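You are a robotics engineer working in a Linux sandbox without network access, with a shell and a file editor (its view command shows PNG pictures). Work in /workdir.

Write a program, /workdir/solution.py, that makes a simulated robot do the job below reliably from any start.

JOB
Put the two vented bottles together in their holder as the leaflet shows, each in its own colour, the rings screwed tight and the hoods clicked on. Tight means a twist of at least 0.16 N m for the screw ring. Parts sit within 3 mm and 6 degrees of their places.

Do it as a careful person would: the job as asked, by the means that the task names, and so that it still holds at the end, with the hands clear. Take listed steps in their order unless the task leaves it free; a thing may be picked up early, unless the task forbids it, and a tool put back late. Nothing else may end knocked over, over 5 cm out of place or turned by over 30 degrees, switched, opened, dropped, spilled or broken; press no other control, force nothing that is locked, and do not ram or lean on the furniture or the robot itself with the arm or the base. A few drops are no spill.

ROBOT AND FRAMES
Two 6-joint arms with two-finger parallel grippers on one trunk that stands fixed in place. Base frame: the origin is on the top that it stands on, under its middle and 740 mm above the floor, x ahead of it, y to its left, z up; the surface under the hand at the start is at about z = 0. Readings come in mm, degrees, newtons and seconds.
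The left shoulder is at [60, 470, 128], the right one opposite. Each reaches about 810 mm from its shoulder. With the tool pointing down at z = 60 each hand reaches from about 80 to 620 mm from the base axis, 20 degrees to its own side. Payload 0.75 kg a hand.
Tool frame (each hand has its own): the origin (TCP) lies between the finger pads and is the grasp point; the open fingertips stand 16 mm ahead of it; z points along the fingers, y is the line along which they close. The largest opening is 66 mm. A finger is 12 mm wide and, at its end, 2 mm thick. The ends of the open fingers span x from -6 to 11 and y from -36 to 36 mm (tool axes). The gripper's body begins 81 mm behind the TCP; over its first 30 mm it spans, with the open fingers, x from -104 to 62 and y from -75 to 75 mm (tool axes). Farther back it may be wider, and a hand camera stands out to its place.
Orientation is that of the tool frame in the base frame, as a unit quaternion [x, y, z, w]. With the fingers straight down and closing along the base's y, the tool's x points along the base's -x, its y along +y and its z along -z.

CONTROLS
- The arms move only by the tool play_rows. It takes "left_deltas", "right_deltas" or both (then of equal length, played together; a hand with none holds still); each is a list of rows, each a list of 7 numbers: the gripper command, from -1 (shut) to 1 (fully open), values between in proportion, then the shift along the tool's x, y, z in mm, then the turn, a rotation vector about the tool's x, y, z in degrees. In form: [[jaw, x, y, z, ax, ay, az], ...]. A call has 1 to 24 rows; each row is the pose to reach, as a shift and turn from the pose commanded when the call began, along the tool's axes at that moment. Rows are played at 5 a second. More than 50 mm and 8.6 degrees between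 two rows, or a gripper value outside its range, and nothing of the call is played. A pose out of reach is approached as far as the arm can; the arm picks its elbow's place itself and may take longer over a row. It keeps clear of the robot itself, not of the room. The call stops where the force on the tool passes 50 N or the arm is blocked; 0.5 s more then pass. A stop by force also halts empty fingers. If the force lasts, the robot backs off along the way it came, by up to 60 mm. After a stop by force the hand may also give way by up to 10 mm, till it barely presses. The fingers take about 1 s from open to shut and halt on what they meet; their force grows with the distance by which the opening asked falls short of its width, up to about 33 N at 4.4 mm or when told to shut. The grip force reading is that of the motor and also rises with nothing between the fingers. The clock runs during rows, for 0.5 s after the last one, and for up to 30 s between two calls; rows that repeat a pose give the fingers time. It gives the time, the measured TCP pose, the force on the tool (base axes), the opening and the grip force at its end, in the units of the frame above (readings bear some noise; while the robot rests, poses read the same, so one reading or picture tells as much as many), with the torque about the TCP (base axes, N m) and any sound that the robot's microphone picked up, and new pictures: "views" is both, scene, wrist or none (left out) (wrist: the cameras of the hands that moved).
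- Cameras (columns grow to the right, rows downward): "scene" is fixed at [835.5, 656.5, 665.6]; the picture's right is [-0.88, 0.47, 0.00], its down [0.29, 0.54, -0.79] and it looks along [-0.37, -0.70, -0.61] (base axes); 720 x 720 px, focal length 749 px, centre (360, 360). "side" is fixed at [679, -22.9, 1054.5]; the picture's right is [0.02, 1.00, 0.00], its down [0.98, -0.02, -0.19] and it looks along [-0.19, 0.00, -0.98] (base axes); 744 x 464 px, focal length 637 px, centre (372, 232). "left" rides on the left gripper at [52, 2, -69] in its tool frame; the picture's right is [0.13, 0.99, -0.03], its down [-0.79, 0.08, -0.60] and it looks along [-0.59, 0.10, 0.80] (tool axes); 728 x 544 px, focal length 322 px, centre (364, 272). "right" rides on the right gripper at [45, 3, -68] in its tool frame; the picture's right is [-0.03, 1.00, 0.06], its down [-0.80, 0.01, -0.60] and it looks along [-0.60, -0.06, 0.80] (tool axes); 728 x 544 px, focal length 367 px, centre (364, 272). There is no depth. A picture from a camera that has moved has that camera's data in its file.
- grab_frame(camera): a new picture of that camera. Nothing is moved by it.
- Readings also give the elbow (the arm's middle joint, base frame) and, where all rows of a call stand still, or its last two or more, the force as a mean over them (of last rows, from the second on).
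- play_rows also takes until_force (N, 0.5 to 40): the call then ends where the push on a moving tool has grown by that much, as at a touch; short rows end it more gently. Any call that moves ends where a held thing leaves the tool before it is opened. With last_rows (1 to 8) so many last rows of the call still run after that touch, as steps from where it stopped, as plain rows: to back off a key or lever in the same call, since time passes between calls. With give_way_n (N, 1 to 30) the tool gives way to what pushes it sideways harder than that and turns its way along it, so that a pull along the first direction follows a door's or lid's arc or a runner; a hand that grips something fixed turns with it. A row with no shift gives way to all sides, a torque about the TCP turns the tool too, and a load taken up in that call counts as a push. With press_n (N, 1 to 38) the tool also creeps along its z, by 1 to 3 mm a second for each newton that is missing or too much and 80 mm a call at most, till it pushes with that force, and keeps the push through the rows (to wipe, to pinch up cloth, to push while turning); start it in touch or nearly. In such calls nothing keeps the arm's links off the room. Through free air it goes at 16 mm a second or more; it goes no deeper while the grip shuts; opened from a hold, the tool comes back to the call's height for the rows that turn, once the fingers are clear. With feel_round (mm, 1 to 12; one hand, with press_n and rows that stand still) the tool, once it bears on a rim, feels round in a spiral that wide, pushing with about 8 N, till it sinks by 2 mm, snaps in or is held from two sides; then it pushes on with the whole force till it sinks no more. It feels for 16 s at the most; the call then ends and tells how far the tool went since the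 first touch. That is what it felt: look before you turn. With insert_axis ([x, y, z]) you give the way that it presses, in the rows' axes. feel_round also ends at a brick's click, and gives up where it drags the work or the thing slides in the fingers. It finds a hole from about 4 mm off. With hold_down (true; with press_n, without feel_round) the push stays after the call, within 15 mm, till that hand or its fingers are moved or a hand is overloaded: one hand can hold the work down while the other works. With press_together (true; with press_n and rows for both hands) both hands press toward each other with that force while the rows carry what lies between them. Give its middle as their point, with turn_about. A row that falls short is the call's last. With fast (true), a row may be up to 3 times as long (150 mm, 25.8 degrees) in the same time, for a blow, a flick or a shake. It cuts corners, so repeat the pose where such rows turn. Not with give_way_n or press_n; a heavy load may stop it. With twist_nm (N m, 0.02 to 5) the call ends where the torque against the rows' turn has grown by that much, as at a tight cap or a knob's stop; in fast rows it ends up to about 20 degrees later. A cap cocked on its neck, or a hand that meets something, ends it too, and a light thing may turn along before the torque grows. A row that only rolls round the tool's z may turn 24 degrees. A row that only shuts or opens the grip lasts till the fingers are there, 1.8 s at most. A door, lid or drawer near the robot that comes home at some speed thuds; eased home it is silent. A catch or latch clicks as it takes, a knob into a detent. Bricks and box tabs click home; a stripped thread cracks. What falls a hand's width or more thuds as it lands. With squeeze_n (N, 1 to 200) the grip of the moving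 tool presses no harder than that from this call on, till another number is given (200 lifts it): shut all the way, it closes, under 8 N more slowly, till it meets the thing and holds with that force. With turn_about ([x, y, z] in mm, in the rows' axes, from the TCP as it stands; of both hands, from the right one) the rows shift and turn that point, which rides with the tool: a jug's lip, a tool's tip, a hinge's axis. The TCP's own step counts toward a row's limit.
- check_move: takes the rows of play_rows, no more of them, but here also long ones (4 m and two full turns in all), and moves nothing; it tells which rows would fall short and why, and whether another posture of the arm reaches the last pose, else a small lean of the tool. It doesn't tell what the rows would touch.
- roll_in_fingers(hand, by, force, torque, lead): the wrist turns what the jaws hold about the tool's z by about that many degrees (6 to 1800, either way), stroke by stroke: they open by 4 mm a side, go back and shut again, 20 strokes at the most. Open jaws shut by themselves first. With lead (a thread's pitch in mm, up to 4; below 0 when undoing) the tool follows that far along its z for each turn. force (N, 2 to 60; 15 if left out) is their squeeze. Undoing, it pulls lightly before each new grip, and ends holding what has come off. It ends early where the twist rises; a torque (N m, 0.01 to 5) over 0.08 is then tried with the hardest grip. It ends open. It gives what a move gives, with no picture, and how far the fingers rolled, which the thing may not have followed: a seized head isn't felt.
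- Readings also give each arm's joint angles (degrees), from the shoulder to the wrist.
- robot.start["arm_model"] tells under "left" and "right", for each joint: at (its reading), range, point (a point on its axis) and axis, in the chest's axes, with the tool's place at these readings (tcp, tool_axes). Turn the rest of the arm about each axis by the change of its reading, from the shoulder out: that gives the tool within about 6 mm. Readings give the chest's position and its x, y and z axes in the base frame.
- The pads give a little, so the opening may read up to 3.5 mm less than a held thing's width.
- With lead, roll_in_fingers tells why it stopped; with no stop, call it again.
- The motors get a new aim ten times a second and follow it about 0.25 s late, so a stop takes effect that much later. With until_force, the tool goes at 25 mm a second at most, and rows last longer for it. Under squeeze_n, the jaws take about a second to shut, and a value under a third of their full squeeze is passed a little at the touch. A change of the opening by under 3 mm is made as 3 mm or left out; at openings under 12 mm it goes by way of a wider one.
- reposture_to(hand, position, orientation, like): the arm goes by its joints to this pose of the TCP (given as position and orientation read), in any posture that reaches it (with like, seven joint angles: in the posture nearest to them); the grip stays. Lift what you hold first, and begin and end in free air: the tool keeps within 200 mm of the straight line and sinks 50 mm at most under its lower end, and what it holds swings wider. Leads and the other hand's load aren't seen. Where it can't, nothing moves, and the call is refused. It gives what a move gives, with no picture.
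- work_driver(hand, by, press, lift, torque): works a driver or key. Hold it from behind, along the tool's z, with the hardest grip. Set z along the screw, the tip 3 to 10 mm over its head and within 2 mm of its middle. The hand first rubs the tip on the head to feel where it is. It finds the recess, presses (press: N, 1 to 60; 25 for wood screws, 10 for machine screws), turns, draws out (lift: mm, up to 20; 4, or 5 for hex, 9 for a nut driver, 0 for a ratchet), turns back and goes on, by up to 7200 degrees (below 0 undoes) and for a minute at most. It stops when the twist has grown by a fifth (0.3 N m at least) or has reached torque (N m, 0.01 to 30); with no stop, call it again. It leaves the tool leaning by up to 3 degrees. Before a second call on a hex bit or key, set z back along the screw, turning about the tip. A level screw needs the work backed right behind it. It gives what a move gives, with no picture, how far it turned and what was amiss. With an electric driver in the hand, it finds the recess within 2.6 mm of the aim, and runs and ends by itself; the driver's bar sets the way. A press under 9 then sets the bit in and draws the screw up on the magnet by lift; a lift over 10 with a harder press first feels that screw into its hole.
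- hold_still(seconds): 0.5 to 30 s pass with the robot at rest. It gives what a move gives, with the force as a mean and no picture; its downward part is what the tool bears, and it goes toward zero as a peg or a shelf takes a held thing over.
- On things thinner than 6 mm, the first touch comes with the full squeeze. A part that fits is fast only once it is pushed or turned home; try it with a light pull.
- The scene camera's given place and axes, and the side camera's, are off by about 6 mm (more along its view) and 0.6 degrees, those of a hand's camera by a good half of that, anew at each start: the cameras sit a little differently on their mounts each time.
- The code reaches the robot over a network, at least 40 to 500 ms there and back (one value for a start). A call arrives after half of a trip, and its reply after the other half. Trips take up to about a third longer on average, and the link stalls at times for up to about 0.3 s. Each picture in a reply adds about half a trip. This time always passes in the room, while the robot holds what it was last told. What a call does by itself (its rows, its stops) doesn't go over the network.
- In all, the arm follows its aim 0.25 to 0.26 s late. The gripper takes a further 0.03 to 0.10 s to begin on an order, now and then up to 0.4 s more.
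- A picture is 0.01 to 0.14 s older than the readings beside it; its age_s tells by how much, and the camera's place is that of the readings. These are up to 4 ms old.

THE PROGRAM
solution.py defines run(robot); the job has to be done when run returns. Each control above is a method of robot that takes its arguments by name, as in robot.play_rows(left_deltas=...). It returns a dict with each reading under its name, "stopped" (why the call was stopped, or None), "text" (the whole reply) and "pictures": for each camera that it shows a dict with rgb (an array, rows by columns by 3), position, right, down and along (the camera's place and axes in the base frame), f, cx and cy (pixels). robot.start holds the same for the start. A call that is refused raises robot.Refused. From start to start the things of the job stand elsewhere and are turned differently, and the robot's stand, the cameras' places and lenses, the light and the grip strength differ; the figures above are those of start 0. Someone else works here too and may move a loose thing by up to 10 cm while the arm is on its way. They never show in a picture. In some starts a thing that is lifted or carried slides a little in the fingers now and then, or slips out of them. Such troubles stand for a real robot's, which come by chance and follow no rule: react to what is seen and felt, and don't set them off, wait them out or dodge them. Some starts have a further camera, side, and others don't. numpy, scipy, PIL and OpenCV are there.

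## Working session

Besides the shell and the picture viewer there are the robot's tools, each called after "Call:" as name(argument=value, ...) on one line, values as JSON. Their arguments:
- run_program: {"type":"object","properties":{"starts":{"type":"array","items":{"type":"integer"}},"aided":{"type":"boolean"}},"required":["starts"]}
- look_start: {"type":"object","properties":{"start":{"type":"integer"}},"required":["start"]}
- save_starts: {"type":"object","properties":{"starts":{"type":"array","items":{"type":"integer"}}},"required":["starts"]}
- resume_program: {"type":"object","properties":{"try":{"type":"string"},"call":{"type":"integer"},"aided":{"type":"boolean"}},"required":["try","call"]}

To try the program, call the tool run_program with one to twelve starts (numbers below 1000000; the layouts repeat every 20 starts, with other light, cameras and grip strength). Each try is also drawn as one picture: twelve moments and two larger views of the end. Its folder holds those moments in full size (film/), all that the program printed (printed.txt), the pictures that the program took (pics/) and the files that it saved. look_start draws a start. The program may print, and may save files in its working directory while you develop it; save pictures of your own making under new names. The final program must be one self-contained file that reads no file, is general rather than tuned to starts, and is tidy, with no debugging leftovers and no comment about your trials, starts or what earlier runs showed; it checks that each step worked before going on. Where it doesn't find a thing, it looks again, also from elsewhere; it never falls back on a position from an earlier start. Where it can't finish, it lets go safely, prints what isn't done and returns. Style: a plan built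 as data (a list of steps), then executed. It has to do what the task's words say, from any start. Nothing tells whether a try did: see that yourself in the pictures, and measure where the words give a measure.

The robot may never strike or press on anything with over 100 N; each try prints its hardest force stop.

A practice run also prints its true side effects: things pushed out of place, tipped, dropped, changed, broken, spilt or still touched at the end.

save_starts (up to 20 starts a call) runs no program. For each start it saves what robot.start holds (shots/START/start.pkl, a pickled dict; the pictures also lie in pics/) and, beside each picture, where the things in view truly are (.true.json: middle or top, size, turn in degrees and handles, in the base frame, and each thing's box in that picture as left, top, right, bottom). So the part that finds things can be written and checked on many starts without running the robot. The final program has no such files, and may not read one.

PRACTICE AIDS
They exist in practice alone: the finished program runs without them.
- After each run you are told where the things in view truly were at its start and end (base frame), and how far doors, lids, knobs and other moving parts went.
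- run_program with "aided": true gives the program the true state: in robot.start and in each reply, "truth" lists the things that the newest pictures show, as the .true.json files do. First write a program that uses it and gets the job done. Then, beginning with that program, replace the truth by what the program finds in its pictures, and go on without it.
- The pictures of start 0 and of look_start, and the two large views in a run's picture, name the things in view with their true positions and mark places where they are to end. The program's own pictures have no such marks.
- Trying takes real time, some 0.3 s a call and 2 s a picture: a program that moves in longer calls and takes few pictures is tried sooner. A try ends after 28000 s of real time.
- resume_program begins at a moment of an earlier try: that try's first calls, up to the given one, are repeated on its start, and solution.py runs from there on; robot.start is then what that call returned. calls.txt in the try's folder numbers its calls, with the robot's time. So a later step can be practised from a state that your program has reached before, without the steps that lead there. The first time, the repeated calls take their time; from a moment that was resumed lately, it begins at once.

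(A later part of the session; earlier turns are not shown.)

```bash
cd /workdir && cat src/40_arm.py src/50_view.py
```

```text
# ---------------------------------------------------------------- arms

DOWN = spin(Y, 180)
ROLL = np.eye(6)[5]


def pointing(position, toward, lean=0.0, roll=0.0):
    """A tool pose with the fingers leaning from straight down toward a heading."""
    return shift(position) @ spin(Z, toward) @ spin(Y, -lean) @ DOWN @ spin(Z, roll)


def smooth(path):
    """Whether no joint leaps between the postures of a path."""
    return abs(np.diff(path, axis=0)).max() < 25


def camera_pose(picture):
    return squared_up([picture["right"], picture["down"], picture["along"]], picture["position"])


class Arm:
    """One arm. It speaks of true poses, and makes up for its joints' offsets, sag and friction."""

    # Spread of the lasting errors: joint offsets, the pose of the foot, the pose of the camera.
    SPREAD = (1.2, 1, 1, 3, 2.5, 3, 4, 4, 4, 0.3, 0.3, 0.3, 4, 4, 4, 0.3, 0.3, 0.3)
    WOBBLE = (0.03, 0.05, 0.06, 0.1, 0.1, 0.1)  # what the joint offsets change by with posture
    SLOP = np.array([0.06, 0.2, 0.3, 0.1, 0.15, 0.2])  # how far off its goal a moved joint comes to rest
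    STIFFNESS = np.radians([43, 265, 227, 78, 37, 10.4])  # N m for each degree

    def __init__(self, robot, side, belief):
        self.robot, self.side, self.belief = robot, side, belief
        self.sign = 1 if side == "left" else -1
        self.chain = Chain(robot.start["arm_model"][side], np.array(robot.start["chest position"]))
        self.low = np.maximum(self.chain.low + 4, [-150, -150, 13, -170, 10, -180])
        self.high = np.minimum(self.chain.high - 4, [150, 25, 155, 170, 125, 180])
        self.block = belief.add(self.SPREAD)
        self.wobbles = itertools.cycle([belief.add(self.WOBBLE) for _ in range(10)])
        self.wobble = next(self.wobbles)
        self.trim, self.white = np.zeros((2, 6)), np.ones(3, np.float32)
        self.opening, self.grasped, self.held, self.heard = OPEN, 0, None, ""
        self.note(robot.start)
        self.mount = inv(self.chain.tool(self.angles)) @ camera_pose(robot.start["pictures"][side])
        self.aim, self.aim_known = self.angles - self.band(self.angles).mean(0), False

    def note(self, reply):
        self.reply = reply
        self.heard += str(reply.get("heard", ""))
        read = pose(Rotation.from_quat(self.reading("orientation")).as_matrix(), self.reading("position"))
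        told, solved = self.chain.from_reading(self.reading("joint angles")), self.chain.solve(read)
        self.angles = solved if abs(solved - told).max() < 1.5 else told

    def reading(self, name):
        return self.reply[f"{self.side}_{name}"]

    def photograph(self):
        picture = self.robot.grab_frame(camera=self.side)["pictures"][self.side]
        self.angles = self.chain.solve(camera_pose(picture) @ inv(self.mount))
        self.wobble = next(self.wobbles)
        self.belief.restart(self.wobble, self.WOBBLE)
        return picture

    @property
    def offsets(self):
        return self.belief.value[self.block[:6]] + self.belief.value[self.wobble]

    @property
    def foot(self):
        shoulder = shift(self.chain.shoulder)
        return nudged(shoulder, self.belief.value[self.block[6:12]]) @ inv(shoulder)

    def tool_at(self, angles):
        return self.foot @ self.chain.tool(angles + self.offsets)

    @property
    def pose(self):
        return self.tool_at(self.angles)

    @property
    def camera(self):
        return self.pose @ nudged(self.mount, self.belief.value[self.block[12:]])

    def twists(self):
        """How each unknown moves the tool."""
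        twists, foot = np.zeros((6, len(self.belief.value))), self.foot
        axes, pivots = self.chain.joints(self.angles + self.offsets)
        twists[:, self.block[:6]] = twists[:, self.wobble] = hinges(axes @ foot[:3, :3].T, apply(foot, pivots))
        twists[:, self.block[6:12]] = nudge_twists(np.eye(4), apply(foot, self.chain.shoulder))
        return twists

    def camera_twists(self):
        twists = self.twists()
        twists[:, self.block[12:]] = nudge_twists(self.pose, self.camera[:3, 3])
        return twists

    def angles_for(self, tool):
        return self.chain.solve(inv(self.foot) @ tool) - self.offsets

    def nearest(self, tool):
        """The posture that comes nearest to a tool pose."""
        return np.clip(self.angles_for(tool), self.chain.low + 5, self.chain.high - 5)

    def rise(self, angles, height):
        """A path straight up from a posture, as nearly as the arm can."""
        return np.r_[[angles], self.nearest(shift(Z * height * eased(height / 30)) @ self.tool_at(angles))]

    def body(self, angles, opening):
        """Centres and radii of balls that cover the fingers, the hand and the links."""
        cuts = np.array([TIP, 11, 5, -2, -10, -20, -30, -42, -50, -58, -70, -81])
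        fingers = np.reshape([finger_cuts(opening, sign, cuts) for sign in (-1, 1)], (-1, 3))
        frames = [self.foot @ frame for frame in self.chain.frames(angles + self.offsets)]
        link = np.outer(np.arange(0, -240, -30), X)
        centres = [apply(frames[5] @ Chain.TOOL, np.r_[fingers, PALM[:, :3]]),
                   apply(frames[2], link - X * 30), apply(frames[1], link)]
        return np.concatenate(centres, -2), np.r_[np.zeros(len(fingers)), PALM[:, 3], np.full(2 * len(link), 36)]

    def band(self, angles):
        """Where the joints come to rest against their aim, after rising (row 0) or falling (row 1)."""
        upper, fore = np.cos(np.radians([angles[1], angles[1] + angles[2]]))
        load = upper + fore
        return self.trim + [[-0.3, 0.54 * load - 0.4, 0.3 * fore, -0.2, -0.1, -0.2],
                            [0.3, 1.3 * load - 0.15, 1.15 * fore, 0.2, 0.3, 0.2]]

    def jump(self, angles):
        """Lets the robot find its own way to a posture, which also tells what the motors aim at."""
        aim = angles - self.band(angles).mean(0)
        target = self.chain.tool(aim)
        self.note(self.robot.reposture_to(
            hand=self.side, position=target[:3, 3].tolist(), like=self.chain.to_reading(aim),
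            orientation=Rotation.from_matrix(target[:3, :3]).as_quat().tolist()))
        self.aim, self.aim_known = aim, True
        self.check()

    def play(self, aims, **options):
        """Plays one row for each set of joint aims."""
        for chunk in np.array_split(aims, -(-len(aims) // 24)):
            steps = inv(self.chain.tool(self.aim)) @ self.chain.tool(chunk)
            rows = np.c_[np.full(len(chunk), 2 * self.opening / OPEN - 1), steps[:, :3, 3], rotvec(steps)]
            self.note(self.robot.play_rows(**{f"{self.side}_deltas": rows.tolist()}, **options))
            self.aim = chunk[-1]
            self.check()

    def check(self):
        if self.reply["stopped"] or "out of reach" in self.reply["text"]:
            self.aim, self.aim_known = self.angles - self.band(self.angles).mean(0), False
            raise Trouble(f"the {self.side} arm stopped: {self.reply['stopped'] or 'out of reach'}")

    def follow(self, path, free=True):
        """Brings the joints along a path, aiming past each posture by what friction holds back.

        In free air, what is left over at the end teaches how much that is.
        """
        start = reached = self.angles
        way, aims = np.zeros(6, int), []
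        for angles in path:
            moving = abs(angles - reached) > self.SLOP / 3
            way = np.where(moving, angles < reached, way)
            reached, band = np.where(moving, angles, reached), self.band(angles)
            aims.append(reached - np.where(reached != start, band[way, range(6)], band.mean(0)))
        self.play(aims + aims[-1:])
        if free:
            strayed = (reached == start) & (abs(self.angles - start) > 0.25)
            way = np.where(strayed, self.angles < start, way)
            miss = np.clip(self.angles - self.aim - band[way, range(6)], -0.6, 0.6) * (strayed | (reached != start))
            self.trim = np.clip(self.trim + miss * np.where(way == [[0], [1]], 0.4, 0.15), -1.5, 1.5)

    def route(self, start, goal):
        """A path that eases from one posture to another, at a pace that rows allow."""
        tools = self.chain.tool(np.linspace(start, goal, 21))
        steps = inv(tools[:-1]) @ tools[1:]
        rows = 20 * max(norm(steps[:, :3, 3], axis=1).max() / 32, norm(rotvec(steps), axis=1).max() / 6.5)
        return start + (goal - start) * eased(rows)

    def move(self, target, pace=20.0, free=True):
        """Goes straight to a pose, by at most so many mm a row."""
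        way = gap(self.pose, target)
        path = self.nearest(nudged(self.pose, way * eased(max(norm(way[:3]) / pace, norm(way[3:]) / 5))))
        if norm(gap(self.tool_at(path[-1]), target)) > 3 or not smooth([self.angles, *path]):
            raise Trouble(f"the {self.side} arm does not reach")
        self.follow(path, free)

    def inch(self, target, point, free=True):
        """Goes a short way toward a pose, by only those joints that get a point there most surely.

        Tells whether moving was worth it at all.
        """
        weights, choices = (1, 1, 0.4, 0.5, 0.5, 0.2), grid(*[(0, 1)] * 6)
        axes, pivots = self.chain.joints(self.angles)
        levers = apply(self.chain.tool(self.angles), point) - pivots
        effects = np.c_[np.radians(np.cross(axes, levers)), axes] * weights
        miss = gap(self.pose @ shift(point), target @ shift(point))
        steps = (miss * weights) @ np.linalg.pinv(effects * choices[..., None])
        cost = (np.square(steps @ effects - miss * weights).sum(1) + 0.03 * np.square(steps).sum(1)
                + choices @ np.square(self.SLOP * norm(effects, axis=1)) + 0.25 * choices.any(1))
        if cost.argmin():
            self.follow(self.angles + steps[cost.argmin()] * eased(norm(miss) / 6), free)
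        return cost.argmin() > 0

    def settle(self, target, point):
        """Corrects the pose in free air until the readings agree with a target."""
        for _ in range(4):
            if not self.inch(target, point):
                break

    def push(self, at, force):
        """Pushes down with a force, held up over a pose by what the tool bears on."""
        angles = self.angles_for(shift(Z * (self.pose[2, 3] - at[2, 3])) @ at)
        axes, pivots = self.chain.joints(angles)
        torques = (np.cross(self.chain.tool(angles)[:3, 3] - pivots, -Z * force) * axes).sum(1) / 1000
        aim = np.where(ROLL, self.angles, angles + torques / self.STIFFNESS) - self.band(angles).mean(0)
        self.play([*np.linspace(self.aim, aim, 5)[1:], aim])

    def relax(self):
        """Stops pushing against anything."""
        low, high = self.angles - self.band(self.angles)[::-1]
        if abs(self.aim - np.clip(self.aim, low, high)).max() > 0.5:
            self.play(self.route(self.aim, (low + high) / 2))

    def roll(self, degrees):
        """Turns the last joint alone. Tells the torque against turning onward that is read afterwards."""
        self.play(np.linspace(self.aim, self.aim + ROLL * degrees, int(abs(degrees) / 18) + 2)[1:])
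        return -self.chain.tool(self.angles)[:3, 2] @ self.reading("ft_torque")

    def open(self, opening=OPEN):
        if opening != self.opening:
            self.opening = opening
            self.play([self.aim])

    def shut(self, squeeze):
        self.opening = 0
        self.play([self.aim], squeeze_n=squeeze)
        self.grasped = self.reading("width")
        return self.grasped

    def lost_hold(self):
        self.play([self.aim] * 3)
        return self.reading("width") < 0.6 * self.grasped


# ---------------------------------------------------------------- pictures

# For each colour: its hue, the half-width of its hues, and its least saturation.
HUES = {"blue": (222, 18, 0.4), "latex": (40, 16, 0.22), "teal": (172, 22, 0.3), "orange": (20, 14, 0.42)}
SIGHT = 520.0  # how far from a camera things are sought and judged
WAYS = apply(spin(Z, np.arange(0, 360, 22.5)), X)[:, :2].astype(np.float32)


def sample(image, pixels):
    """The image's values at pixels (..., 2), interpolated."""
    rows = pixels.reshape(-1, pixels.shape[-2], 2).astype(np.float32)
    values = cv2.remap(image, rows, None, cv2.INTER_LINEAR, borderMode=cv2.BORDER_REPLICATE)
    return values.reshape(pixels.shape[:-1] + image.shape[2:])


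@dataclass
class Outline:
    """Points where a tint should end in a picture, with the outward direction in that picture."""

    tint: str
    points: np.ndarray
    normals: np.ndarray

    def only(self, keep):
        return Outline(self.tint, self.points[keep], self.normals[keep])


class Silhouette:
    """The polygon that a convex solid fills in a picture."""

    def __init__(self, view, owner, points, tint, backdrop=False):
        self.view, self.owner, self.tint, self.backdrop = view, owner, tint, backdrop
        self.distance = norm(points.mean(0) - view.camera[:3, 3])
        pixels, _ = view.project(points)
        order = cv2.convexHull(pixels.astype(np.float32), returnPoints=False)[:, 0]
        order = np.r_[order, order[0]]
        self.corners, self.pixels = points[order], pixels[order]
        self.normals = unit(np.diff(self.pixels, axis=0)[:, ::-1] * (1, -1))
        self.offsets = (self.normals * self.pixels[:-1]).sum(1)
        self.low, self.high = self.pixels.min(0) - 4, self.pixels.max(0) + 4

    def covers(self, pixels, margin):
        return (pixels @ self.normals.T - self.offsets).max(1) < margin

    def outline(self):
        lengths = norm(np.diff(self.corners if self.backdrop else self.pixels, axis=0), axis=1)
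        ends = np.r_[0, np.cumsum(lengths)]
        along = np.arange(0.01, ends[-1], max(4, ends[-1] / (200 if self.backdrop else 80)))
        side = np.searchsorted(ends, along) - 1
        part = ((along - ends[side]) / lengths[side])[:, None]
        return Outline(self.tint, self.corners[side] * (1 - part) + self.corners[side + 1] * part,
                       self.normals[side])


class View:
    """A picture from a hand's camera, with the state of both arms when it was taken."""

    def __init__(self, arm, other):
        picture = arm.photograph()
        self.arm, self.other = copy.copy(arm), copy.copy(other)
        self.raw, self.focal = picture["rgb"], picture["f"]
        self.centre = np.array([picture["cx"], picture["cy"]]) - 0.5
        self.size = np.array(self.raw.shape[1::-1])
        self.develop()
        self.aim()

    def develop(self):
        """Balances the picture's white, and works out how well each pixel has each tint."""
        self.rgb = cv2.GaussianBlur(self.raw.astype(np.float32), (0, 0), 0.6) / self.arm.white
        hue, saturation, value = cv2.split(cv2.cvtColor(self.rgb / 255, cv2.COLOR_RGB2HSV))
        lit, warmth = ramp(value, 0.08, 0.16), (self.rgb[..., 0] - self.rgb[..., 2]) / (255 * value + 10)
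        tints = {name: lit * ramp(abs((hue - centre + 180) % 360 - 180), width + 10, width)
                 * ramp(saturation, least - 0.12, least) for name, (centre, width, least) in HUES.items()}
        tints["pale"] = tints["clear"] = lit * ramp(warmth, 0.24, 0.14) * ramp(saturation, 0.5, 0.38)
        tints["dark"] = ramp(value, 0.45, 0.3)
        self.tints = {name: (255 * match).astype(np.uint8) for name, match in tints.items()}
        self.fringes = {}

    def aim(self):
        self.camera = self.arm.camera

    def project(self, points):
        local = (points - self.camera[:3, 3]) @ self.camera[:3, :3]
        depth = np.maximum(local[..., 2:], 3)
        return local[..., :2] / depth * self.focal + self.centre, depth[..., 0]

    def shows(self, pixels, free):
        column, row = np.moveaxis(np.clip(pixels, 0, self.size - 1).astype(int), -1, 0)
        return free[row, column]

    def tinted(self, pixels, tint):
        return sample(self.tints[tint], pixels) / 255

    def fringe(self, tint, slack):
        """For each outward direction and each cell of slack pixels, how well a tint ends near there."""
        if (tint, slack) not in self.fringes:
            across, down = (cv2.Sobel(self.rgb, -1, *order, scale=0.25) for order in ((1, 0), (0, 1)))
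            xx, xy, yy = (np.einsum("ijk,ijk->ij", a, b) for a, b in ((across, across), (across, down), (down, down)))
            layers, match, cell = [], self.tints[tint] / np.float32(255), np.ones((slack + 1, slack + 1), np.uint8)
            for x, y in WAYS:
                along = np.maximum(x * x * xx + 2 * x * y * xy + y * y * yy, 0)
                edge = ramp(np.sqrt(along) - np.sqrt(abs(xx + yy - along)), 3, 14)
                step = np.rint([2.2 * y, 2.2 * x]).astype(int)
                edge *= np.roll(match, step, (0, 1)) * (1 - 0.5 * np.roll(match, -2 * step, (0, 1)))
                layers.append(cv2.GaussianBlur(cv2.dilate(edge, cell)[::slack, ::slack], (3, 3), 0.7))
            if sum(fringe.size for fringe in self.fringes.values()) > 1e6:
                self.fringes.clear()
            self.fringes[tint, slack] = (255 * np.array(layers)).astype(np.uint8)
        return self.fringes[tint, slack]

    def busy(self, points, radius, tint, slack, free):
        """Whether a tint ends anywhere within a radius of each point."""
        edges = cv2.blur(self.fringe(tint, slack).max(0) * free[::slack, ::slack], (9, 9)) > 38
        apart = cv2.distanceTransform((~edges).astype(np.uint8), cv2.DIST_L2, 3).clip(0, 1e4) * slack
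        pixels, depth = self.project(points)
        nearest = np.clip(pixels, 0, self.size - 1)
        off = (sample(apart, nearest / slack) + norm(pixels - nearest, axis=1)) * depth / self.focal
        return (off < radius) & (depth > 20) & (norm(points - self.camera[:3, 3], axis=1) < SIGHT + radius / 2)

    def match(self, outline, points, slack, free):
        """How well an outline fits at each of many sets of points, and how much of it shows there."""
        pixels, _ = self.project(points)
        column, row = np.moveaxis(np.clip(pixels, 0, self.size - slack).round().astype(int), -1, 0)
        way = np.rint(bearing(outline.normals) / 22.5).astype(int) % 16
        shown = free[row, column]
        fringe = self.fringe(outline.tint, slack)[way, (row + slack // 2) // slack, (column + slack // 2) // slack]
        return (fringe * shown).mean(-1) / 255, shown.mean(-1)

    def silhouettes(self, thing, at):
        solids = [(piece, apply(at, piece.points * thing.scale)) for piece in thing.shape.pieces]
        pixels, depth = self.project(np.concatenate([points for _, points in solids]))
        ahead = pixels[depth > 15]
        if len(ahead) < 0.7 * len(pixels) or (ahead.max(0) < 0).any() or (ahead.min(0) > self.size).any():
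            return []
        return [Silhouette(self, thing, self.cropped(points), piece.tint or thing.tint, piece.backdrop)
                for piece, points in solids]

    def cropped(self, points):
        """The corners of that part of a convex solid which lies ahead of the camera."""
        depth = (points - self.camera[:3, 3]) @ self.camera[:3, 2] - 40
        ahead, behind = np.flatnonzero(depth > 0), np.flatnonzero(depth <= 0)
        if not len(behind) or not len(ahead):
            return points
        a, b = grid(ahead[::6], behind[::6]).astype(int).T
        return np.r_[points[ahead], points[a] + (points[b] - points[a]) * (depth[a] / (depth[a] - depth[b]))[:, None]]

    def free(self, silhouettes=()):
        """The pixels, away from the frame, that show neither the robot nor one of these silhouettes."""
        mask = np.pad(np.ones(self.size[::-1] - 14, np.uint8), 7)
        fingers = [Silhouette(self, None, cuts[i:i + 2].reshape(-1, 3), "dark") for sign in (-1, 1)
                   for cuts in [apply(self.arm.pose, finger_cuts(self.arm.reading("width"), sign, FINGER[:, 0]))]
                   for i in range(2)]
        for silhouette in [*fingers, *silhouettes]:
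            polygon = np.clip(silhouette.pixels, -20000, 20000).astype(np.int32)
            cv2.fillPoly(mask, [polygon], 0)
            cv2.polylines(mask, [polygon], True, 0, 9 if silhouette in fingers else 3)
        centres, radii = self.other.body(self.other.angles, self.other.reading("width"))
        for pixel, depth, radius in zip(*self.project(centres), radii):
            if depth > 60:
                cv2.circle(mask, pixel.astype(int).tolist(), int(max(radius, 4) * self.focal / depth), 0, -1)
        return mask > 0

    def outlines(self, thing, at, silhouettes):
        """For each tint, the outline of a thing that the silhouettes leave in sight, and its share."""
        own = [silhouette for silhouette in silhouettes if silhouette.owner is thing]
        lines = [(silhouette, silhouette.outline()) for silhouette in own]
        lines += [(None, self.border(border, thing, at)) for border in thing.shape.borders if own]
        kept = {}
        for source, line in lines:
            if not len(line.points):
                continue
            pixels, _ = self.project(line.points)
            inner, hidden = np.zeros((2, len(pixels)), bool)
            low, high, base = pixels.min(0), pixels.max(0), source or own[0]
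            for other in silhouettes:
                if other is source or (other.low > high).any() or (other.high < low).any():
                    continue
                if other.owner is thing:
                    if source and other.backdrop <= source.backdrop:
                        inner |= other.covers(pixels, 1)
                elif not other.backdrop and (base.backdrop or other.distance < base.distance
                                             or line.tint in (other.tint, "clear")):
                    hidden |= other.covers(pixels, 3)
            kept.setdefault(line.tint, []).append((line.points[~inner], line.normals[~inner], hidden[~inner]))
        merged = {tint: [np.concatenate(arrays) for arrays in zip(*parts)] for tint, parts in kept.items()}
        return {tint: (Outline(tint, points, normals).only(~hidden), len(points))
                for tint, (points, normals, hidden) in merged.items()}

    def filling(self, thing):
        """How well points inside a thing's solid pieces have its tint."""
        points = [(s.outline().points + 1.5 * s.corners.mean(0)) / 2.5
                  for s, piece in zip(self.silhouettes(thing, thing.pose), thing.shape.pieces)
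                  if s.tint == thing.tint and (piece.backdrop or not piece.bore)]
        if not points:
            return []
        pixels = self.project(np.concatenate(points))[0]
        return self.tinted(pixels, thing.tint)[self.shows(pixels, self.free())]

    def border(self, border, thing, at):
        points = apply(at, border.points * thing.scale)
        pixels, _ = self.project(points)
        normals = unit((np.roll(pixels, 1, 0) - np.roll(pixels, -1, 0))[:, ::-1] * (1, -1))
        inside, _ = self.project(points + border.toward @ at[:3, :3].T)
        normals *= np.sign((normals * (pixels - inside)).sum(1, keepdims=True))
        facing = (unit(self.camera[:3, 3] - points) * (border.outward @ at[:3, :3].T)).sum(1) > 0.15
        return Outline(border.tint or thing.tint, points, normals).only(facing)

    def fingertips(self):
        """The ends and the far edges of the pads."""
        points, normals, tool = [], [], self.arm.pose
        for sign in (-1, 1):
            near, far, back = ([x, sign * self.arm.reading("width") / 2, z]
                               for z, x in (FINGER[0, [0, 2]], FINGER[0, :2], FINGER[1, :2]))
            for edge, third in ((np.linspace(near, far, 16)[2:-2], back), (np.linspace(far, back, 24)[1:-6], near)):
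                pixels, _ = self.project(apply(tool, np.array([edge[0], edge[-1], third])))
                normal = unit((pixels[1] - pixels[0])[::-1] * (1, -1))
                points.append(apply(tool, edge))
                normals.append(np.tile(normal * np.sign(normal @ (pixels[0] - pixels[2])), (len(edge), 1)))
        return Outline("dark", np.concatenate(points), np.concatenate(normals))

    def measure(self, outline, reach):
        """How far outward of each outline point its tint truly ends, and how distinctly."""
        pixels, _ = self.project(outline.points)
        steps = np.arange(-reach - 4, reach + 4.1, 0.5)
        probes = pixels[:, None] + outline.normals[:, None] * steps[:, None]
        aside = outline.normals[:, None, ::-1] * (1, -1)
        colours = (sample(self.rgb, probes + aside * 0.7) + sample(self.rgb, probes - aside * 0.7)) / 2
        match, slope = self.tinted(probes, outline.tint), np.zeros(probes.shape[:2])
        slope[:, 2:-2] = norm(colours[:, 4:] - colours[:, :-4], axis=2)
        i, rows = np.arange(8, len(steps) - 8), np.arange(len(pixels))
        inside, outside = (match[:, i - 3] + match[:, i - 5]) / 2, (match[:, i + 5] + match[:, i + 8]) / 2
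        peak = (slope[:, i] >= slope[:, i - 1]) & (slope[:, i] >= slope[:, i + 1])
        merit = peak * np.sqrt(slope[:, i]) * inside * (1 - 0.7 * outside) * np.exp(-0.5 * (steps[i] / reach) ** 2)
        best = merit.argmax(1)
        before, top, after = (slope[rows, i[best] + k] for k in (-1, 0, 1))
        fine = np.clip(0.25 * (before - after) / np.minimum(before - 2 * top + after, -1e-6), -0.5, 0.5)
        edge = probes[rows, i[best], None]
        skew = norm(sample(self.rgb, edge + aside) - sample(self.rgb, edge - aside), axis=2)[:, 0] / (top + 1)
        contrast = norm(colours[rows, i[best] - 4] - colours[rows, i[best] + 4], axis=1)
        quality = (peak * inside * (1 - outside * (0.7 if outline.tint == "pale" else 0.1)))[rows, best]
        return steps[i[best]] + fine, quality * ramp(contrast, 8, 20) * ramp(skew, 0.7, 0.35)

    def wrenches(self, outline):
        """How many pixels outward each outline point goes for each entry of a twist."""
        pixels, depth = self.project(outline.points)
        local = np.c_[outline.normals * self.focal, -(outline.normals * (pixels - self.centre)).sum(1)]
        gain = local / depth[:, None] @ self.camera[:3, :3].T
        return np.c_[gain, np.cross(outline.points, gain)]
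```

```bash
cd /workdir && cat src/60_world.py src/70_planner.py
```

```text
# ---------------------------------------------------------------- finding and following things

COLOURS = ("teal", "orange")
HELD = (1.5, 0.5, 1.5, 0.7, 1, 0.7)  # the spread of a part's pose between the pads
WIDE, NARROW = (20, 14, 9, 6, 4, 3), (5, 4, 3, 3)  # how many pixels off each round of a fit looks for edges


class World:
    """The arms and the things, as far as the pictures have told about them."""

    SCALE_SPREAD = (0.04,)

    def __init__(self, robot):
        self.belief = Belief()
        self.left, self.right = self.arms = [Arm(robot, side, self.belief) for side in ("left", "right")]
        self.table, self.scale_block = Table(self.belief), self.belief.add(self.SCALE_SPREAD)
        self.holder, self.leaflet = Thing(self, HOLDER, "pale"), Thing(self, LEAFLET, "pale")
        self.trays = [Thing(self, TRAY, "pale") for _ in COLOURS]
        self.parts = [Thing(self, shape, tint or colour) for colour in COLOURS for shape, tint
                      in ((BOTTLE, None), (VENT, "blue"), (TEAT, "latex"), (RING, None), (HOOD, None))]
        self.things = [*self.trays, self.holder, self.leaflet, *self.parts]
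        self.random = np.random.default_rng(0)

    @property
    def scale(self):
        return 0.98 + self.belief.value[self.scale_block[0]]

    @property
    def in_sight(self):
        return [thing for thing in self.things if thing.known and not thing.covered]

    def other(self, arm):
        return self.right if arm.side == "left" else self.left

    def floor(self, points):
        """The height above the table of what lies under points: a tray, its rim or the holder's plate."""
        heights = np.zeros(len(points))
        for thing in (*self.trays, self.holder):
            if thing.parent:
                local = apply(inv(thing.pose), points)[:, :2] / self.scale
                radius = norm(np.maximum(abs(local) - thing.shape.pieces[0].stretch, 0), axis=1)
                heights += (np.where(radius < 3, PLATE, 0) if thing is self.holder
                            else np.select([radius < 10, radius < 15], [TRAY_FLOOR, TRAY_RIM]))
        return heights * self.scale

    def lay(self, thing, at):
        """Notes that a thing rests on the table near a pose: upright, if it is on level ground."""
        middle = shift(thing.shape.middle * thing.scale)
        level = levelled(at @ middle) @ inv(middle)
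        floor = self.floor(thing.points(level)[:len(CIRCLE)]) * thing.shape.round
        level[2, 3] = self.table.height + floor[0]
        if not thing.shape.round:
            thing.attach(self.table, level, (30, 30, 0.1, 0.03, 0.03, 10))
        elif tilt(at) < 12 and np.ptp(floor) < 0.5 and abs(level[2, 3] - at[2, 3]) < 7:
            thing.attach(self.table, level, (30, 30, 0.5, 0.3, 0.3, 0.3))
        else:
            thing.attach(self.table, at, (30, 30, 5, 8, 8, 8))

    def fit(self, views, things, reaches, fingers=False):
        """Moves the unknowns until the outlines of things lie on the edges in the views.

        A hand's view of its own load counts only where that load is fitted by itself.
        """
        for reach in reaches:
            rows, evidence = [np.zeros((0, len(self.belief.value) + 1))], dict.fromkeys(things, Evidence())
            for view in views:
                view.aim()
                poses = {thing: thing.pose for thing in self.in_sight}
                silhouettes = [s for thing, at in poses.items() for s in view.silhouettes(thing, at)]
                free, camera = view.free(), view.arm.camera_twists()
                if fingers:
                    rows.append(self.equations(view, view.fingertips(), view.arm.twists() - camera, reach)[0])
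                for thing in things:
                    for outline, count in view.outlines(thing, poses[thing], silhouettes).values():
                        outline = outline.only(view.shows(view.project(outline.points)[0], free))
                        if len(outline.points) < 8:
                            continue
                        origin = poses[thing][:3, 3] if thing.shape.scales else None
                        equations, support = self.equations(view, outline, thing.twists() - camera, reach, origin)
                        if thing is not view.arm.held or len(things) == 1:
                            rows.append(equations)
                        if outline.tint == thing.tint and norm(outline.points - view.camera[:3, 3], axis=1).mean() < SIGHT:
                            shown = len(outline.points) / count
                            evidence[thing] += Evidence(shown, shown * support)
            rows = np.concatenate(rows)
            information = rows[:, :-1].T @ rows[:, :-1]
            self.belief.improve(information, rows[:, :-1].T @ rows[:, -1])
        for view in views:
            view.aim()
        return information, evidence

    def equations(self, view, outline, twists, reach, origin=None):
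        """Weighted rows (slopes, then miss) for an outline, and the share of it that has an edge."""
        wrenches = view.wrenches(outline)
        doubt = np.sqrt(((wrenches @ (twists @ self.belief.covariance @ twists.T)) * wrenches).sum(1).max())
        reach = int(min(reach, 4 + 3 * doubt))
        miss, quality = view.measure(outline, reach)
        noise = np.hypot(max(0.7, reach / 4), 0.4 * norm(wrenches[:, :3], axis=1))
        support = np.mean(quality * ramp(abs(miss) / noise, 2.2, 1.2))
        weight = quality / (1 + (miss / noise / 1.5) ** 2) ** 2 * ramp(support, 0.1, 0.4)
        weight *= {"clear": 0.15, "pale": 0.5}.get(outline.tint, 1.0)
        slopes = wrenches @ twists
        if origin is not None:
            slopes[:, self.scale_block[0]] = (wrenches[:, :3] * (outline.points - origin)).sum(1) / self.scale
        return np.c_[slopes, miss] * (np.sqrt(weight) / noise)[:, None], support

    def sight_in(self, views):
        """Tries out places of one hand's camera until the fingers are where its views show them."""
        shifts, merit = grid(*[np.arange(-12, 13)] * 3), 0
        for view in views:
            outline = view.fingertips()
            pixels, _ = view.project(outline.points - (shifts @ view.arm.pose[:3, :3].T)[:, None])
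            inside, outside = (view.tinted(pixels + off * outline.normals, "dark") for off in (-4, 4))
            merit += (inside - outside).sum(1)
        self.belief.value[views[0].arm.block[12:15]] += shifts[np.argmax(merit)]
        self.belief.accept(self.fit(views, [], NARROW, fingers=True)[0])

    def register(self, views):
        """Tries out values of the unknowns until the known things are roughly where the views show them."""
        self.belief.value, lines = self.belief.mean.copy(), []
        for view in views:
            view.aim()
            silhouettes = [s for thing in self.in_sight for s in view.silhouettes(thing, thing.pose)]
            free, camera = view.free(), view.arm.camera_twists()
            lines += [(view, free, outline.only(slice(None, None, 3)), thing.twists() - camera)
                      for thing in self.in_sight for outline, _ in view.outlines(thing, thing.pose, silhouettes).values()
                      if outline.tint == thing.tint and len(outline.points) > 8]
        best = np.zeros(len(self.belief.value))
        for spread in (1.3, 0.7, 0.35, 0.15) if lines else ():
            trials = self.random.multivariate_normal(best, self.belief.covariance * spread ** 2, 1500, check_valid="ignore")
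            merit = 0
            for view, free, outline, twists in lines:
                moves = trials @ twists.T
                found, shown = view.match(outline, apply(pose(rot(np.degrees(moves[:, 3:])), moves[:, :3]), outline.points), 6, free)
                merit += (found - 0.2 * shown) * len(outline.points)
            best = trials[np.argsort(-merit)[:3]].mean(0)
        self.belief.value += best

    def balance(self, views):
        """Learns each camera's white from the holder and the leaflet."""
        whites = {arm.side: [np.ones((1, 3))] for arm in self.arms}
        for view in views:
            white = [s for thing in (self.holder, self.leaflet) if thing.seen for s in view.silhouettes(thing, thing.pose)]
            usable = ~view.free(white) & view.free() & (view.tints["pale"] > 128) & (view.raw.max(2) < 250)
            whites[view.arm.side].append(view.raw[usable] + 1.0)
        for arm in self.arms:
            arm.white[:] = np.median(unit(np.concatenate(whites[arm.side])), 0) * 3 ** 0.5
        for view in views:
            view.develop()

    def match(self, sights, thing, at, offsets, slack, doubt):
        """How well a thing's outline fits some (view, free pixels) at each offset from a pose."""
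        tally = np.zeros((2, len(offsets)))
        for view, free in sights:
            outline, count = view.outlines(thing, at, view.silhouettes(thing, at)).get(thing.tint, (None, 0))
            if count > 8:
                outline = outline.only(slice(None, None, max(1, count // 40)))
                tally += view.match(outline, outline.points + offsets[:, None], slack, free)
        return tally[0] / (tally[1] + doubt)

    def resting(self, views, thing, rests):
        """For each patch of the table and each attitude, how well a thing fits there at best, and where."""
        shape = thing.shape
        slack, step = (2, 3.0) if shape.round else (6, 8.0)
        offsets = grid(*[np.arange(-10, 10) * step] * 2, [0])
        cells = grid(np.arange(90, 800, 20 * step), np.arange(-800, 801, 20 * step), [self.table.height])
        cells[:, 2] += self.floor(cells).clip(0, TRAY_FLOOR) * shape.round
        sights = [(view, view.free([s for other in self.in_sight for s in view.silhouettes(other, other.pose)
                                    if not s.backdrop or other is self.leaflet or not shape.round])) for view in views]
        worth = [view.busy(cells + shape.middle, shape.extent + 14 * step, thing.tint, slack, free)
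                 for view, free in sights]
        for (cell, *worthy), attitude in itertools.product(zip(cells, *worth), shape.attitudes(rests, thing.scale)):
            if any(worthy):
                at = shift(cell) @ attitude
                merit = self.match(itertools.compress(sights, worthy), thing, at, offsets, slack, len(views) ** 0.5 / 4)
                yield merit.max(), shift(offsets[merit.argmax()]) @ at

    def leaning(self, views, thing):
        """For each lean, how well a part fits at best near where it last was, and where."""
        offsets = grid(np.arange(-18, 19, 3), np.arange(-18, 19, 3), np.arange(-6, 19, 3))
        sights, middle = [(view, view.free()) for view in views], shift(thing.shape.middle * thing.scale)
        for lean in grid([0], [0], [0], *[np.arange(-42, 43, 14)] * 2, [0]):
            at = nudged(thing.pose @ middle, lean) @ inv(middle)
            merit = self.match(sights, thing, at, offsets, 2, len(views) ** 0.5 / 4)
            yield merit.max(), shift(offsets[merit.argmax()]) @ at

    def candidates(self, views, thing, toppled):
        """A few distinct poses at which a thing's outline fits the views best."""
        found, kept = list(self.resting(views, thing, thing.shape.rests if toppled else (0,))), []
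        if toppled and thing.parent and thing.shape.round:
            found += self.leaning(views, thing)
        for merit, at in sorted(found, key=lambda entry: -entry[0]):
            if merit < 0.15 or len(kept) == 4:
                break
            if all(norm(thing.points(at) - thing.points(rival), axis=1).mean() > 15 for rival in kept):
                kept.append(at)
        return kept + [thing.pose] if thing.parent else kept

    def trial(self, views, thing, at):
        """Fits a thing near a pose. Tells how well, and where from the first camera, but notes nothing."""
        saved, state, shape = copy.deepcopy(vars(self.belief)), dict(vars(thing)), thing.shape
        lean = 0.1 if not shape.round else 3 if tilt(at) < 1 else 8
        thing.attach(self.table, at, (15, 15, 3 if shape.round else 0.1, lean, lean, 10))
        evidence = self.fit(views, [thing], NARROW if shape.round else WIDE[1:])[1][thing]
        filling = np.concatenate([[1], *(view.filling(thing) for view in views)]).mean()
        merit = evidence.support * ramp(evidence.shown / len(views) ** 0.5, 0.2, 0.55) * ramp(filling, 0.2, 0.7)
        seen_as = inv(views[0].arm.camera) @ thing.pose
        vars(self.belief).update(saved)
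        vars(thing).update(state)
        for view in views:
            view.aim()
        return merit, seen_as

    def search(self, views, things, least, toppled=False):
        """Looks for those of these things that are lost; also for toppled ones, if asked."""
        finds, kinds = [], {(thing.tint, thing.shape.name): thing for thing in things if not thing.seen}
        for kind, thing in sorted(kinds.items()):
            finds += [(*self.trial(views, thing, at), kind) for at in self.candidates(views, thing, toppled)]
        for merit, seen_as, kind in sorted(finds, key=lambda entry: -entry[0]):
            at = views[0].camera @ seen_as
            lost = [thing for thing in things
                    if not thing.seen and (thing.tint, thing.shape.name) == kind and self.possible(thing, at)]
            if merit > least and lost:
                self.lay(lost[0], at)
                self.belief.accept(self.fit(views, lost[:1], NARROW if lost[0].shape.round else WIDE)[0])

    def possible(self, thing, at):
        """Whether a pose is not taken by something else; a tray also has to stand before its arm."""
        middle = apply(at, thing.shape.middle * thing.scale)
        if thing in self.trays and norm(middle[:2] - (480, 310 * self.arms[self.trays.index(thing)].sign)) > 210:
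            return False
        return all(norm((other.middle - middle)[:2]) > (25 if thing.shape.round else 120) for other in self.in_sight
                   if other.shape.round == thing.shape.round and (other.parent is self.table or other.shape is thing.shape))

    def follow_load(self, view):
        """Notes where the part in a camera's own hand has slid to between the pads, which squash it a little."""
        part, tool, sights = view.arm.held, view.arm.pose, [(view, view.free())]
        slides, turns = grid(np.arange(-12, 13), [0], np.arange(-12, 13)) @ tool[:3, :3].T, np.arange(-32, 33, 4)
        turned = shift(PINCH) @ spin(Y, turns) @ shift(-PINCH) @ part.local
        squashed = np.diag([1, 0.92 if part.shape is TEAT else 0.97, 1, 1]) @ turned
        merit = [self.match(sights, part, at, slides, 4, 0.1) for at in tool @ squashed]
        doubt = np.add.outer(0.07 * np.sqrt(abs(turns)), 0.035 * np.sqrt(norm(slides, axis=1)))
        turn, slide = np.unravel_index(np.argmax(merit - doubt), doubt.shape)
        if doubt[turn, slide]:
            part.attach(part.parent, shift(slides[slide]) @ tool @ turned[turn], HELD)

    def look(self, *arms):
        """Takes a picture with each arm, and brings the model up to date. Returns the views."""
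        views = [View(arm, self.other(arm)) for arm in arms]
        for view in views:
            if view.arm.held:
                self.follow_load(view)
        self.update(views, WIDE)
        return views

    def update(self, views, reaches, fingers=False):
        """Fits the known things to views. Loose ones that should show there but do not are lost."""
        information, evidence = self.fit(views, self.in_sight, reaches, fingers)
        if reaches is WIDE and sum(evidence.values(), Evidence()).support < 0.5:
            self.register(views)
            information, evidence = self.fit(views, self.in_sight, reaches)
        self.belief.accept(information)
        for thing in self.things:
            thing.evidence = evidence.get(thing, Evidence())
            if thing.evidence.lacking and thing.parent is self.table:
                thing.seen = False

    def calibrate(self, views):
        """Learns the arms' errors from how the trays and the holder show in the first views."""
        for arm in self.arms:
            self.sight_in([view for view in views if view.arm.side == arm.side])
        waiting = list(views)
        for least, view in itertools.product((0.72, 0.58), views):
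            if view in waiting:
                self.register([view])
                information, evidence = self.fit([view], self.in_sight, WIDE)
                evidence = sum(evidence.values(), Evidence())
                if evidence.shown > 0.5 and evidence.support > 0.55:
                    self.belief.accept(information)
                    waiting.remove(view)
                else:
                    self.belief.value = self.belief.mean.copy()
            view.aim()
            self.search([view], [self.trays[view.arm.side == "right"]], least)
            self.search([view], [self.holder], 0.88)
        self.adjust(views)
        for thing in self.in_sight:
            thing.seen = thing.evidence.support > 0.55
        self.search(views, [self.holder], 0.7)
        self.search(views, [*self.trays, self.leaflet], 0.45)
        self.balance(views)

    def adjust(self, views):
        """Fits everything anew to all these views together."""
        for view in views:
            self.belief.forget(view.arm.wobble, Arm.WOBBLE)
        for arm in self.arms:
            self.belief.forget(arm.block, Arm.SPREAD)
        self.belief.forget(self.table.block, Table.SPREAD)
        self.belief.forget(self.scale_block, self.SCALE_SPREAD)
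        for thing in self.in_sight:
            self.lay(thing, thing.pose)
        self.update(views, (8, *NARROW), fingers=True)

    def discover(self, views):
        """Finds the parts in the first views."""
        self.search(views, self.parts, 0.62)
        self.search(views, self.parts, 0.55, toppled=True)
        self.adjust(views)

    def read_leaflet(self, views):
        """The colours of the left and the right bottle in the leaflet's picture from above, if it shows."""
        panel = grid(np.arange(108, 208), np.arange(-150, -50), [0])
        points = apply(self.leaflet.pose @ LEAFLET_FACE, panel)
        votes = np.zeros((len(COLOURS), len(panel)))
        for view in views:
            pixels, depth = view.project(points)
            shown = view.shows(pixels, view.free()) & (depth > 50)
            votes += [(view.tinted(pixels, colour) > 0.6) * shown for colour in COLOURS]
        if votes.sum(1).min() > 50:
            return [COLOURS[i] for i in np.argsort(-votes @ points[:, 1] / votes.sum(1))]


# ---------------------------------------------------------------- moving about

STANDOFF = 65.0  # how far back along the fingers an approach begins
# Where the left hand looks round from: x, y, z, heading, lean and roll. The right one mirrors them.
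LOOKOUTS = ((350, 310, 290, 0, -10, 0), (400, 290, 260, 0, 0, 40), (440, 200, 260, 0, 0, 85),
            (520, 170, 250, -33, 25, 102), (600, 300, 250, -17, 35, 148), (500, 400, 220, 90, 15, 205),
            (400, 330, 250, 0, 0, 85))


def lookout(arm, index):
    x, y, z, toward, lean, roll = LOOKOUTS[index]
    return arm.chain.solve(pointing((x, y * arm.sign, z), toward * arm.sign, lean, roll * arm.sign))


def approach(tools, grip):
    """The tool poses and openings on the way to a grip."""
    return [(tools @ shift(-Z * back), grip.opening) for back in (0, STANDOFF / 2, STANDOFF)]


def cheapest(costs, what):
    if not np.isfinite(np.min(costs)):
        raise Trouble(f"no posture to {what}")
    return np.unravel_index(np.argmin(costs), np.shape(costs))


class Planner:
    """Chooses postures and ways that keep the arms clear of everything that is known."""

    DRIFT = (0.03, 0.03, 0.04, 0.08, 0.08, 0.08, 0.3, 0.3, 0.3)  # what a journey adds to an arm's errors

    def __init__(self, world):
        self.world = world

    def clearances(self, arm, angles, opening, ignore=()):
        """For each obstacle and each posture, how near the arm and its load come."""
        world, other = self.world, self.world.other(arm)
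        centres, radii = arm.body(angles, opening)
        if arm.held and arm.held not in ignore:
            load = arm.held.points(arm.tool_at(angles) @ arm.held.local)[:, ::5]
            centres, radii = np.concatenate([centres, load], 1), np.pad(radii, (0, load.shape[1]))
        ground = np.where(radii > 0, 1, 3)  # the fingers may come nearer to what things stand on
        rooms = [(centres[..., 2] - world.table.height - radii) * ground]
        rooms += [(thing.distance(centres) - radii) * (ground if thing.shape in (TRAY, HOLDER) else 1)
                  for thing in world.things if thing.known and thing not in (arm.held, *ignore)]
        if other not in ignore:
            balls, sizes = other.body(other.angles, OPEN)
            apart, nearest = cKDTree(balls).query(centres)
            rooms.append(apart - sizes[nearest] - radii - 15)
        return np.min(rooms, -1)

    def awkwardness(self, arm, stops, ignore=()):
        """How awkward it is to pass some (tool poses, opening) in turn; infinite where it can't be done."""
        angles = np.array([arm.angles_for(tools) for tools, _ in stops])
        play = np.minimum(angles - arm.low, arm.high - angles).min(0)
        able = (play.min(-1) > 0.1) & (np.ptp(angles, axis=0).max(-1) < 50)
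        cost = np.full(able.shape, np.inf)
        if able.any():
            angles = angles[:, able]
            room = np.min([self.clearances(arm, a, stop[1], ignore) for a, stop in zip(angles, stops)], 0)
            cost[able] = (np.where(room > 2, 150 / room.clip(2, 30) - 5, np.inf).sum(0)
                          + (100 / play[able] + 100 * ramp(play[able], 10, 4)).sum(1)
                          + 0.3 * (180 - tilt(stops[0][0][able])) + 0.02 * abs(angles[0, :, 3::2]).sum(1))
        return cost

    def handling(self, arm, tools, grip, lift, ignore):
        """How awkward it is to take or leave something at these tool poses."""
        held = [(shift(Z * height) @ tools, grip.width * self.world.scale) for height in (0, lift)]
        return self.awkwardness(arm, approach(tools, grip) + held, ignore)

    def sliding(self, arm, grasps, grip, goal):
        """How awkward it is to slide the holder to a pose, with the tool at these poses on it."""
        world = self.world
        ignore, load = [*world.arms, world.holder], [part for part in world.parts if part.parent is not world.table]
        return (self.awkwardness(arm, approach(world.holder.pose @ grasps, grip), ignore)
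                + self.awkwardness(arm, approach(goal @ grasps, grip), ignore + load))

    def travel(self, arm, goal):
        """Goes to a posture: straight up as little as it takes, across by the joints and straight down."""
        ways = []
        for heights in sorted(itertools.product((0, 50, 110, 180), repeat=2), key=sum):
            up, down = (arm.rise(angles, height) for angles, height in zip((arm.angles, goal), heights))
            path = np.r_[up, arm.route(up[-1], down[-1]), down[-2::-1]]
            room = self.clearances(arm, path, arm.reading("width")).min(0)
            gone = np.r_[0, np.cumsum(norm(np.diff(arm.tool_at(path)[:, :3, 3], axis=0), axis=1))]
            need = np.minimum(room[0] + 0.15 * (gone - 30).clip(0), room[-1] + 0.15 * (gone[-1] - gone - 30).clip(0))
            if room.min() > min(room[0], room[-1], 6) - 2 and smooth(path):
                ways.append(((np.minimum(need, 25) - room).max(), path[1:]))
                if ways[-1][0] < 2:
                    break
        if not ways:
            raise Trouble(f"no clear way for the {arm.side} arm")
        arm.follow(min(ways, key=lambda way: way[0])[1])
        self.world.belief.loosen(arm.block[:9], self.DRIFT)

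    def park(self, arm):
        """Takes an arm to where it is out of the way and sees the holder."""
        if abs(arm.angles - lookout(arm, -1)).max() > 3:
            self.travel(arm, lookout(arm, -1))
        if not arm.aim_known:
            arm.jump(lookout(arm, -1))

    def circle(self, arm, point, rolls=(-110, 0, 110)):
        """Looks down at a point from several sides. Returns the views."""
        self.park(self.world.other(arm))
        aside, lean, roll = grid((-40, 0, 40), (0, 15, 30, 45, 60), np.arange(-160, 161, 20)).T
        tools = pointing(point, bearing(point - arm.chain.shoulder) + aside, lean, roll + aside) @ shift((30, 0, -230))
        cost, views = self.awkwardness(arm, [(tools, OPEN)]), []
        for wanted in rolls if np.isfinite(cost.min()) else ():
            self.travel(arm, arm.angles_for(tools[np.argmin(cost + 0.3 * abs(roll - wanted))]))
            views += self.world.look(arm)
        return views
```

```bash
cd /workdir && cat build.sh dev/harness.py dev/e9.py dev/brief.sh dev/seg.sh dev/load.py dev/ed.py; ls runs | tail -12
```

```text
#!/bin/bash
cd /workdir
if [ -z "$1" ]; then cat src/*.py > solution.py; else cat src/*.py dev/common.py dev/harness.py dev/$1.py > solution.py; fi
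if [ -n "$2" ]; then echo "RESUME=('$2',$3)" >> solution.py; fi
python3 -m py_compile solution.py
# ---- dev harness: logs, overlays, checkpoints
ST=int(re.search(r'start(\d+)',os.getcwd()).group(1)); LOGF=open('my.txt','w'); os.makedirs('dbg',exist_ok=True); RESUME=None; SPY=None
def say(*a): LOGF.write('%d '%SPY.n+' '.join(map(str,a))+'\n'); LOGF.flush()
print=say
class Spy:
    def __init__(s,robot): s.r=robot; s.start=robot.start; s.t0=time.time(); s.Refused=robot.Refused; s.n=0; s.T={}; s.t=0
    def __getattr__(s,name):
        def f(**k):
            s.n+=1; r=getattr(s.r,name)(**k); s.t=r.get('t',s.t)
            if name=='grab_frame': s.T[k['camera']]=r.get('truth',[])
            s.last=r.get('truth',[]); REPLIES.append((s.n,name,{k:v for k,v in r.items() if k not in('pictures','text','truth')},[(NAME.get(t['name']),t['centre'],t['tilt']) for t in s.last if t['name'] in NAME]))
            ex=[l for l in r['text'].split('\n') if not l.startswith(('left_','right_','chest','t:','left joints','right joints','taken'))]
            if ex or r['stopped']: say('   #',name,ex,r['stopped'])
            return {k:v for k,v in r.items() if k!='truth'}
        return f
def wrap(cls,name):
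    def deco(f):
        old=getattr(cls,name); setattr(cls,name,lambda *a,**k:f(old,*a,**k))
    return deco
@wrap(World,'update')
def _(old,w,views,*a,**k):
    T=[t for c in {v.arm.side for v in views} for t in SPY.T[c]]; lean=[copy.copy(v) for v in views]; was=w.in_sight
    for v in lean: v.rgb=v.tints=v.fringes=None
    dump((w,lean,T),'dbg/look%04d.pkl'%SPY.n); old(w,views,*a,**k)
    ims=[overlay(w,v,1 if len(views)<3 else .5) for v in views]; cols=min(5,len(ims)); ims+=[ims[0]*0]*(-len(ims)%cols)
    cv2.imwrite('dbg/look%04d.jpg'%SPY.n,np.vstack([np.hstack(ims[i:i+cols]) for i in range(0,len(ims),cols)]))
    low=min((v.arm for v in views),key=lambda a:abs(a.pose[1,3]))
    near=sorted((x for x in was if x.evidence.shown>.1 or x.parent in w.arms),key=lambda x:norm(x.middle-low.pose[:3,3]))[:3 if len(views)<4 else 14]
    say('  look',low.side[0],*['%s%s %.1f/%.2f [%s]'%('' if x.seen else 'LOST ',x.shape.name[:3],x.evidence.shown,x.evidence.support,v3(x.middle-t['centre'])+' t%.0f/%d'%(tilt(x.pose),t['tilt']) if t else '') for x in near for t in [true_of(T,x)]])
@wrap(World,'trial')
def _(old,w,views,x,at):
    m,sa=old(w,views,x,at)
    if m>.35: say('    trial',x,'%.2f'%m,(views[0].camera@sa)[:3,3].round(),'t%.0f'%tilt(views[0].camera@sa),len(views))
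    return m,sa
@wrap(Arm,'shut')
def _(old,a,*k):
    r=old(a,*k); say('  shut',a.side[0],r,'lean %.0f'%(180-tilt(a.pose)),a.angles.round().astype(int)); return r
@wrap(Arm,'settle')
def _(old,a,target,*k,**kw):
    n=SPY.n; g0=gap(target@shift(k[0]),a.pose@shift(k[0])); old(a,target,*k,**kw)
    say('  settle',SPY.n-n,v3(g0[:3]),'->',v3(gap(target@shift(k[0]),a.pose@shift(k[0]))[:5]))
PLAYS=[]; REPLIES=[]; TW=[]
@wrap(Arm,'roll')
def _(old,a,d):
    r=old(a,d)
    if d==13: TW.append('%.0f'%(r*100))
    return r
@wrap(Arm,'push')
def _(old,a,at,f):
    old(a,at,f); TW.append('[%d:%.0f]'%(f,a.reading('wrist_force')[2]))
@wrap(Job,'let_go')
def _(old,*a):
    if TW: say('  twist',*TW); TW.clear()
    old(*a)
@wrap(Arm,'follow')
def _(old,a,path,free=True):
    q0,trim=a.angles,a.trim.copy(); old(a,path,free); PLAYS.append((SPY.n,a.side,free,q0,np.array(path),a.aim,a.angles,trim,str(a.held)))
@wrap(Stack,'fits')
def _(old,s,part):
    r=old(s,part); m=inv(s.seat(part.shape))@part.pose; lip=Z*SEATS[part.shape].lip*part.scale
    say('  fits' if r else '  MISFIT',part,v3(apply(m,lip)-lip),'t%.1f'%tilt(m),'%.1f/%.2f'%(part.evidence.shown,part.evidence.support)); return r
def run(robot):
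    global SPY
    SPY=Spy(robot)
    try: experiment(SPY)
    except Exception: say(traceback.format_exc())
    pickle.dump(PLAYS,open('plays.pkl','wb')); pickle.dump(REPLIES,open('replies.pkl','wb'))
    import resource; say('END t=%.0f wall=%.0f cpu=%.0f mem=%d'%(SPY.t,time.time()-SPY.t0,time.process_time(),resource.getrusage(0).ru_maxrss/1024))
def load_job(robot):
    if not RESUME: return Job(robot)
    job=undump('/workdir/runs/%s/dbg/job%04d.pkl'%RESUME,robot); robot.n=RESUME[1]; return job
LOST=[]
def experiment(robot):
    job=load_job(robot); steps=plan(job)
    def logged(text,act):
        dump(job,'dbg/job%04d.pkl'%robot.n); say('==',text,'t=%.0f wall=%.0f'%(robot.t,time.time()-robot.t0))
        if time.time()-robot.t0>3300: raise SystemError('too long')
        try: act()
        except Trouble as t:
            LOST.append('not to be found' in str(t))
            if sum(LOST)>1: raise SystemError(str(t))
            raise
    for s in steps: s.act=partial(logged,s.text,s.act)
    execute(robot,job,steps)
#!/bin/bash
# brief.sh RUN : one line per step that was repeated / trouble
for d in /workdir/runs/$1_start*; do echo "--- $(basename $d)"; grep -v '  look\|trial\|settle\|  shut\|  fits\| twist\|heard: snap' $d/my.txt | cut -c1-${2:-150} | awk '/ == /{k=$0; sub(/^[0-9]+ == /,"",k); sub(/ t=.*/,"",k); if(k==last&&k!~/back/)print; last=k; next}{print}'; done
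#!/bin/bash
awk -v a=$2 -v b=$3 '$1>=a&&$1<=b' /workdir/runs/$1/my.txt | cut -c1-${4:-150}
import glob,os
os.environ['OPENBLAS_NUM_THREADS']='1'
for f in sorted(glob.glob('/workdir/src/*.py'))+['/workdir/dev/common.py']: exec(compile(open(f).read(),f,'exec'))
def sheet(ims,cols,name='v/a.png'):
    ims=list(ims); ims+=[ims[0]*0]*(-len(ims)%cols); cv2.imwrite('/workdir/'+name,np.vstack([np.hstack(ims[i:i+cols]) for i in range(0,len(ims),cols)]))
def moment(run,call):
    "world before the look that ended at this call, its views, and the truth"
    w,views,T=undump(min(glob.glob(f'/workdir/runs/{run}/dbg/look*.pkl'),key=lambda f:abs(int(f[-8:-4])-call)))
    for v in views: v.develop()
    return w,views,T
import re
def sub(f,a,b,n=1):
    p=f'/workdir/src/{f}.py' if '/' not in f else f; s=open(p).read(); assert s.count(a)>=1,(f,a); assert n!=1 or s.count(a)==1,(f,a,'many'); open(p,'w').write(s.replace(a,b))
def func(f,name,new):
    "replace a whole def (method or function) by new text"
    p=f'/workdir/src/{f}.py' if '/' not in f else f; s=open(p).read(); ms=list(re.finditer(r'^( *)def %s\(.*?(?=\n\n+(?: {0,4}(?:def |class |@|# ---)|[A-Z_]+.* = )|\n*\Z)'%name,s,re.S|re.M)); assert len(ms)==1,(f,name,len(ms)); m=ms[0]
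    open(p,'w').write(s[:m.start()]+new.strip('\n')+s[m.end():] if new.strip() else s[:m.start()].rstrip('\n')+s[m.end():])
018_start3
019_start3
020_start21
020_start25
020_start26
020_start27
020_start28
020_start29
020_start30
020_start31
020_start32
020_start33
```

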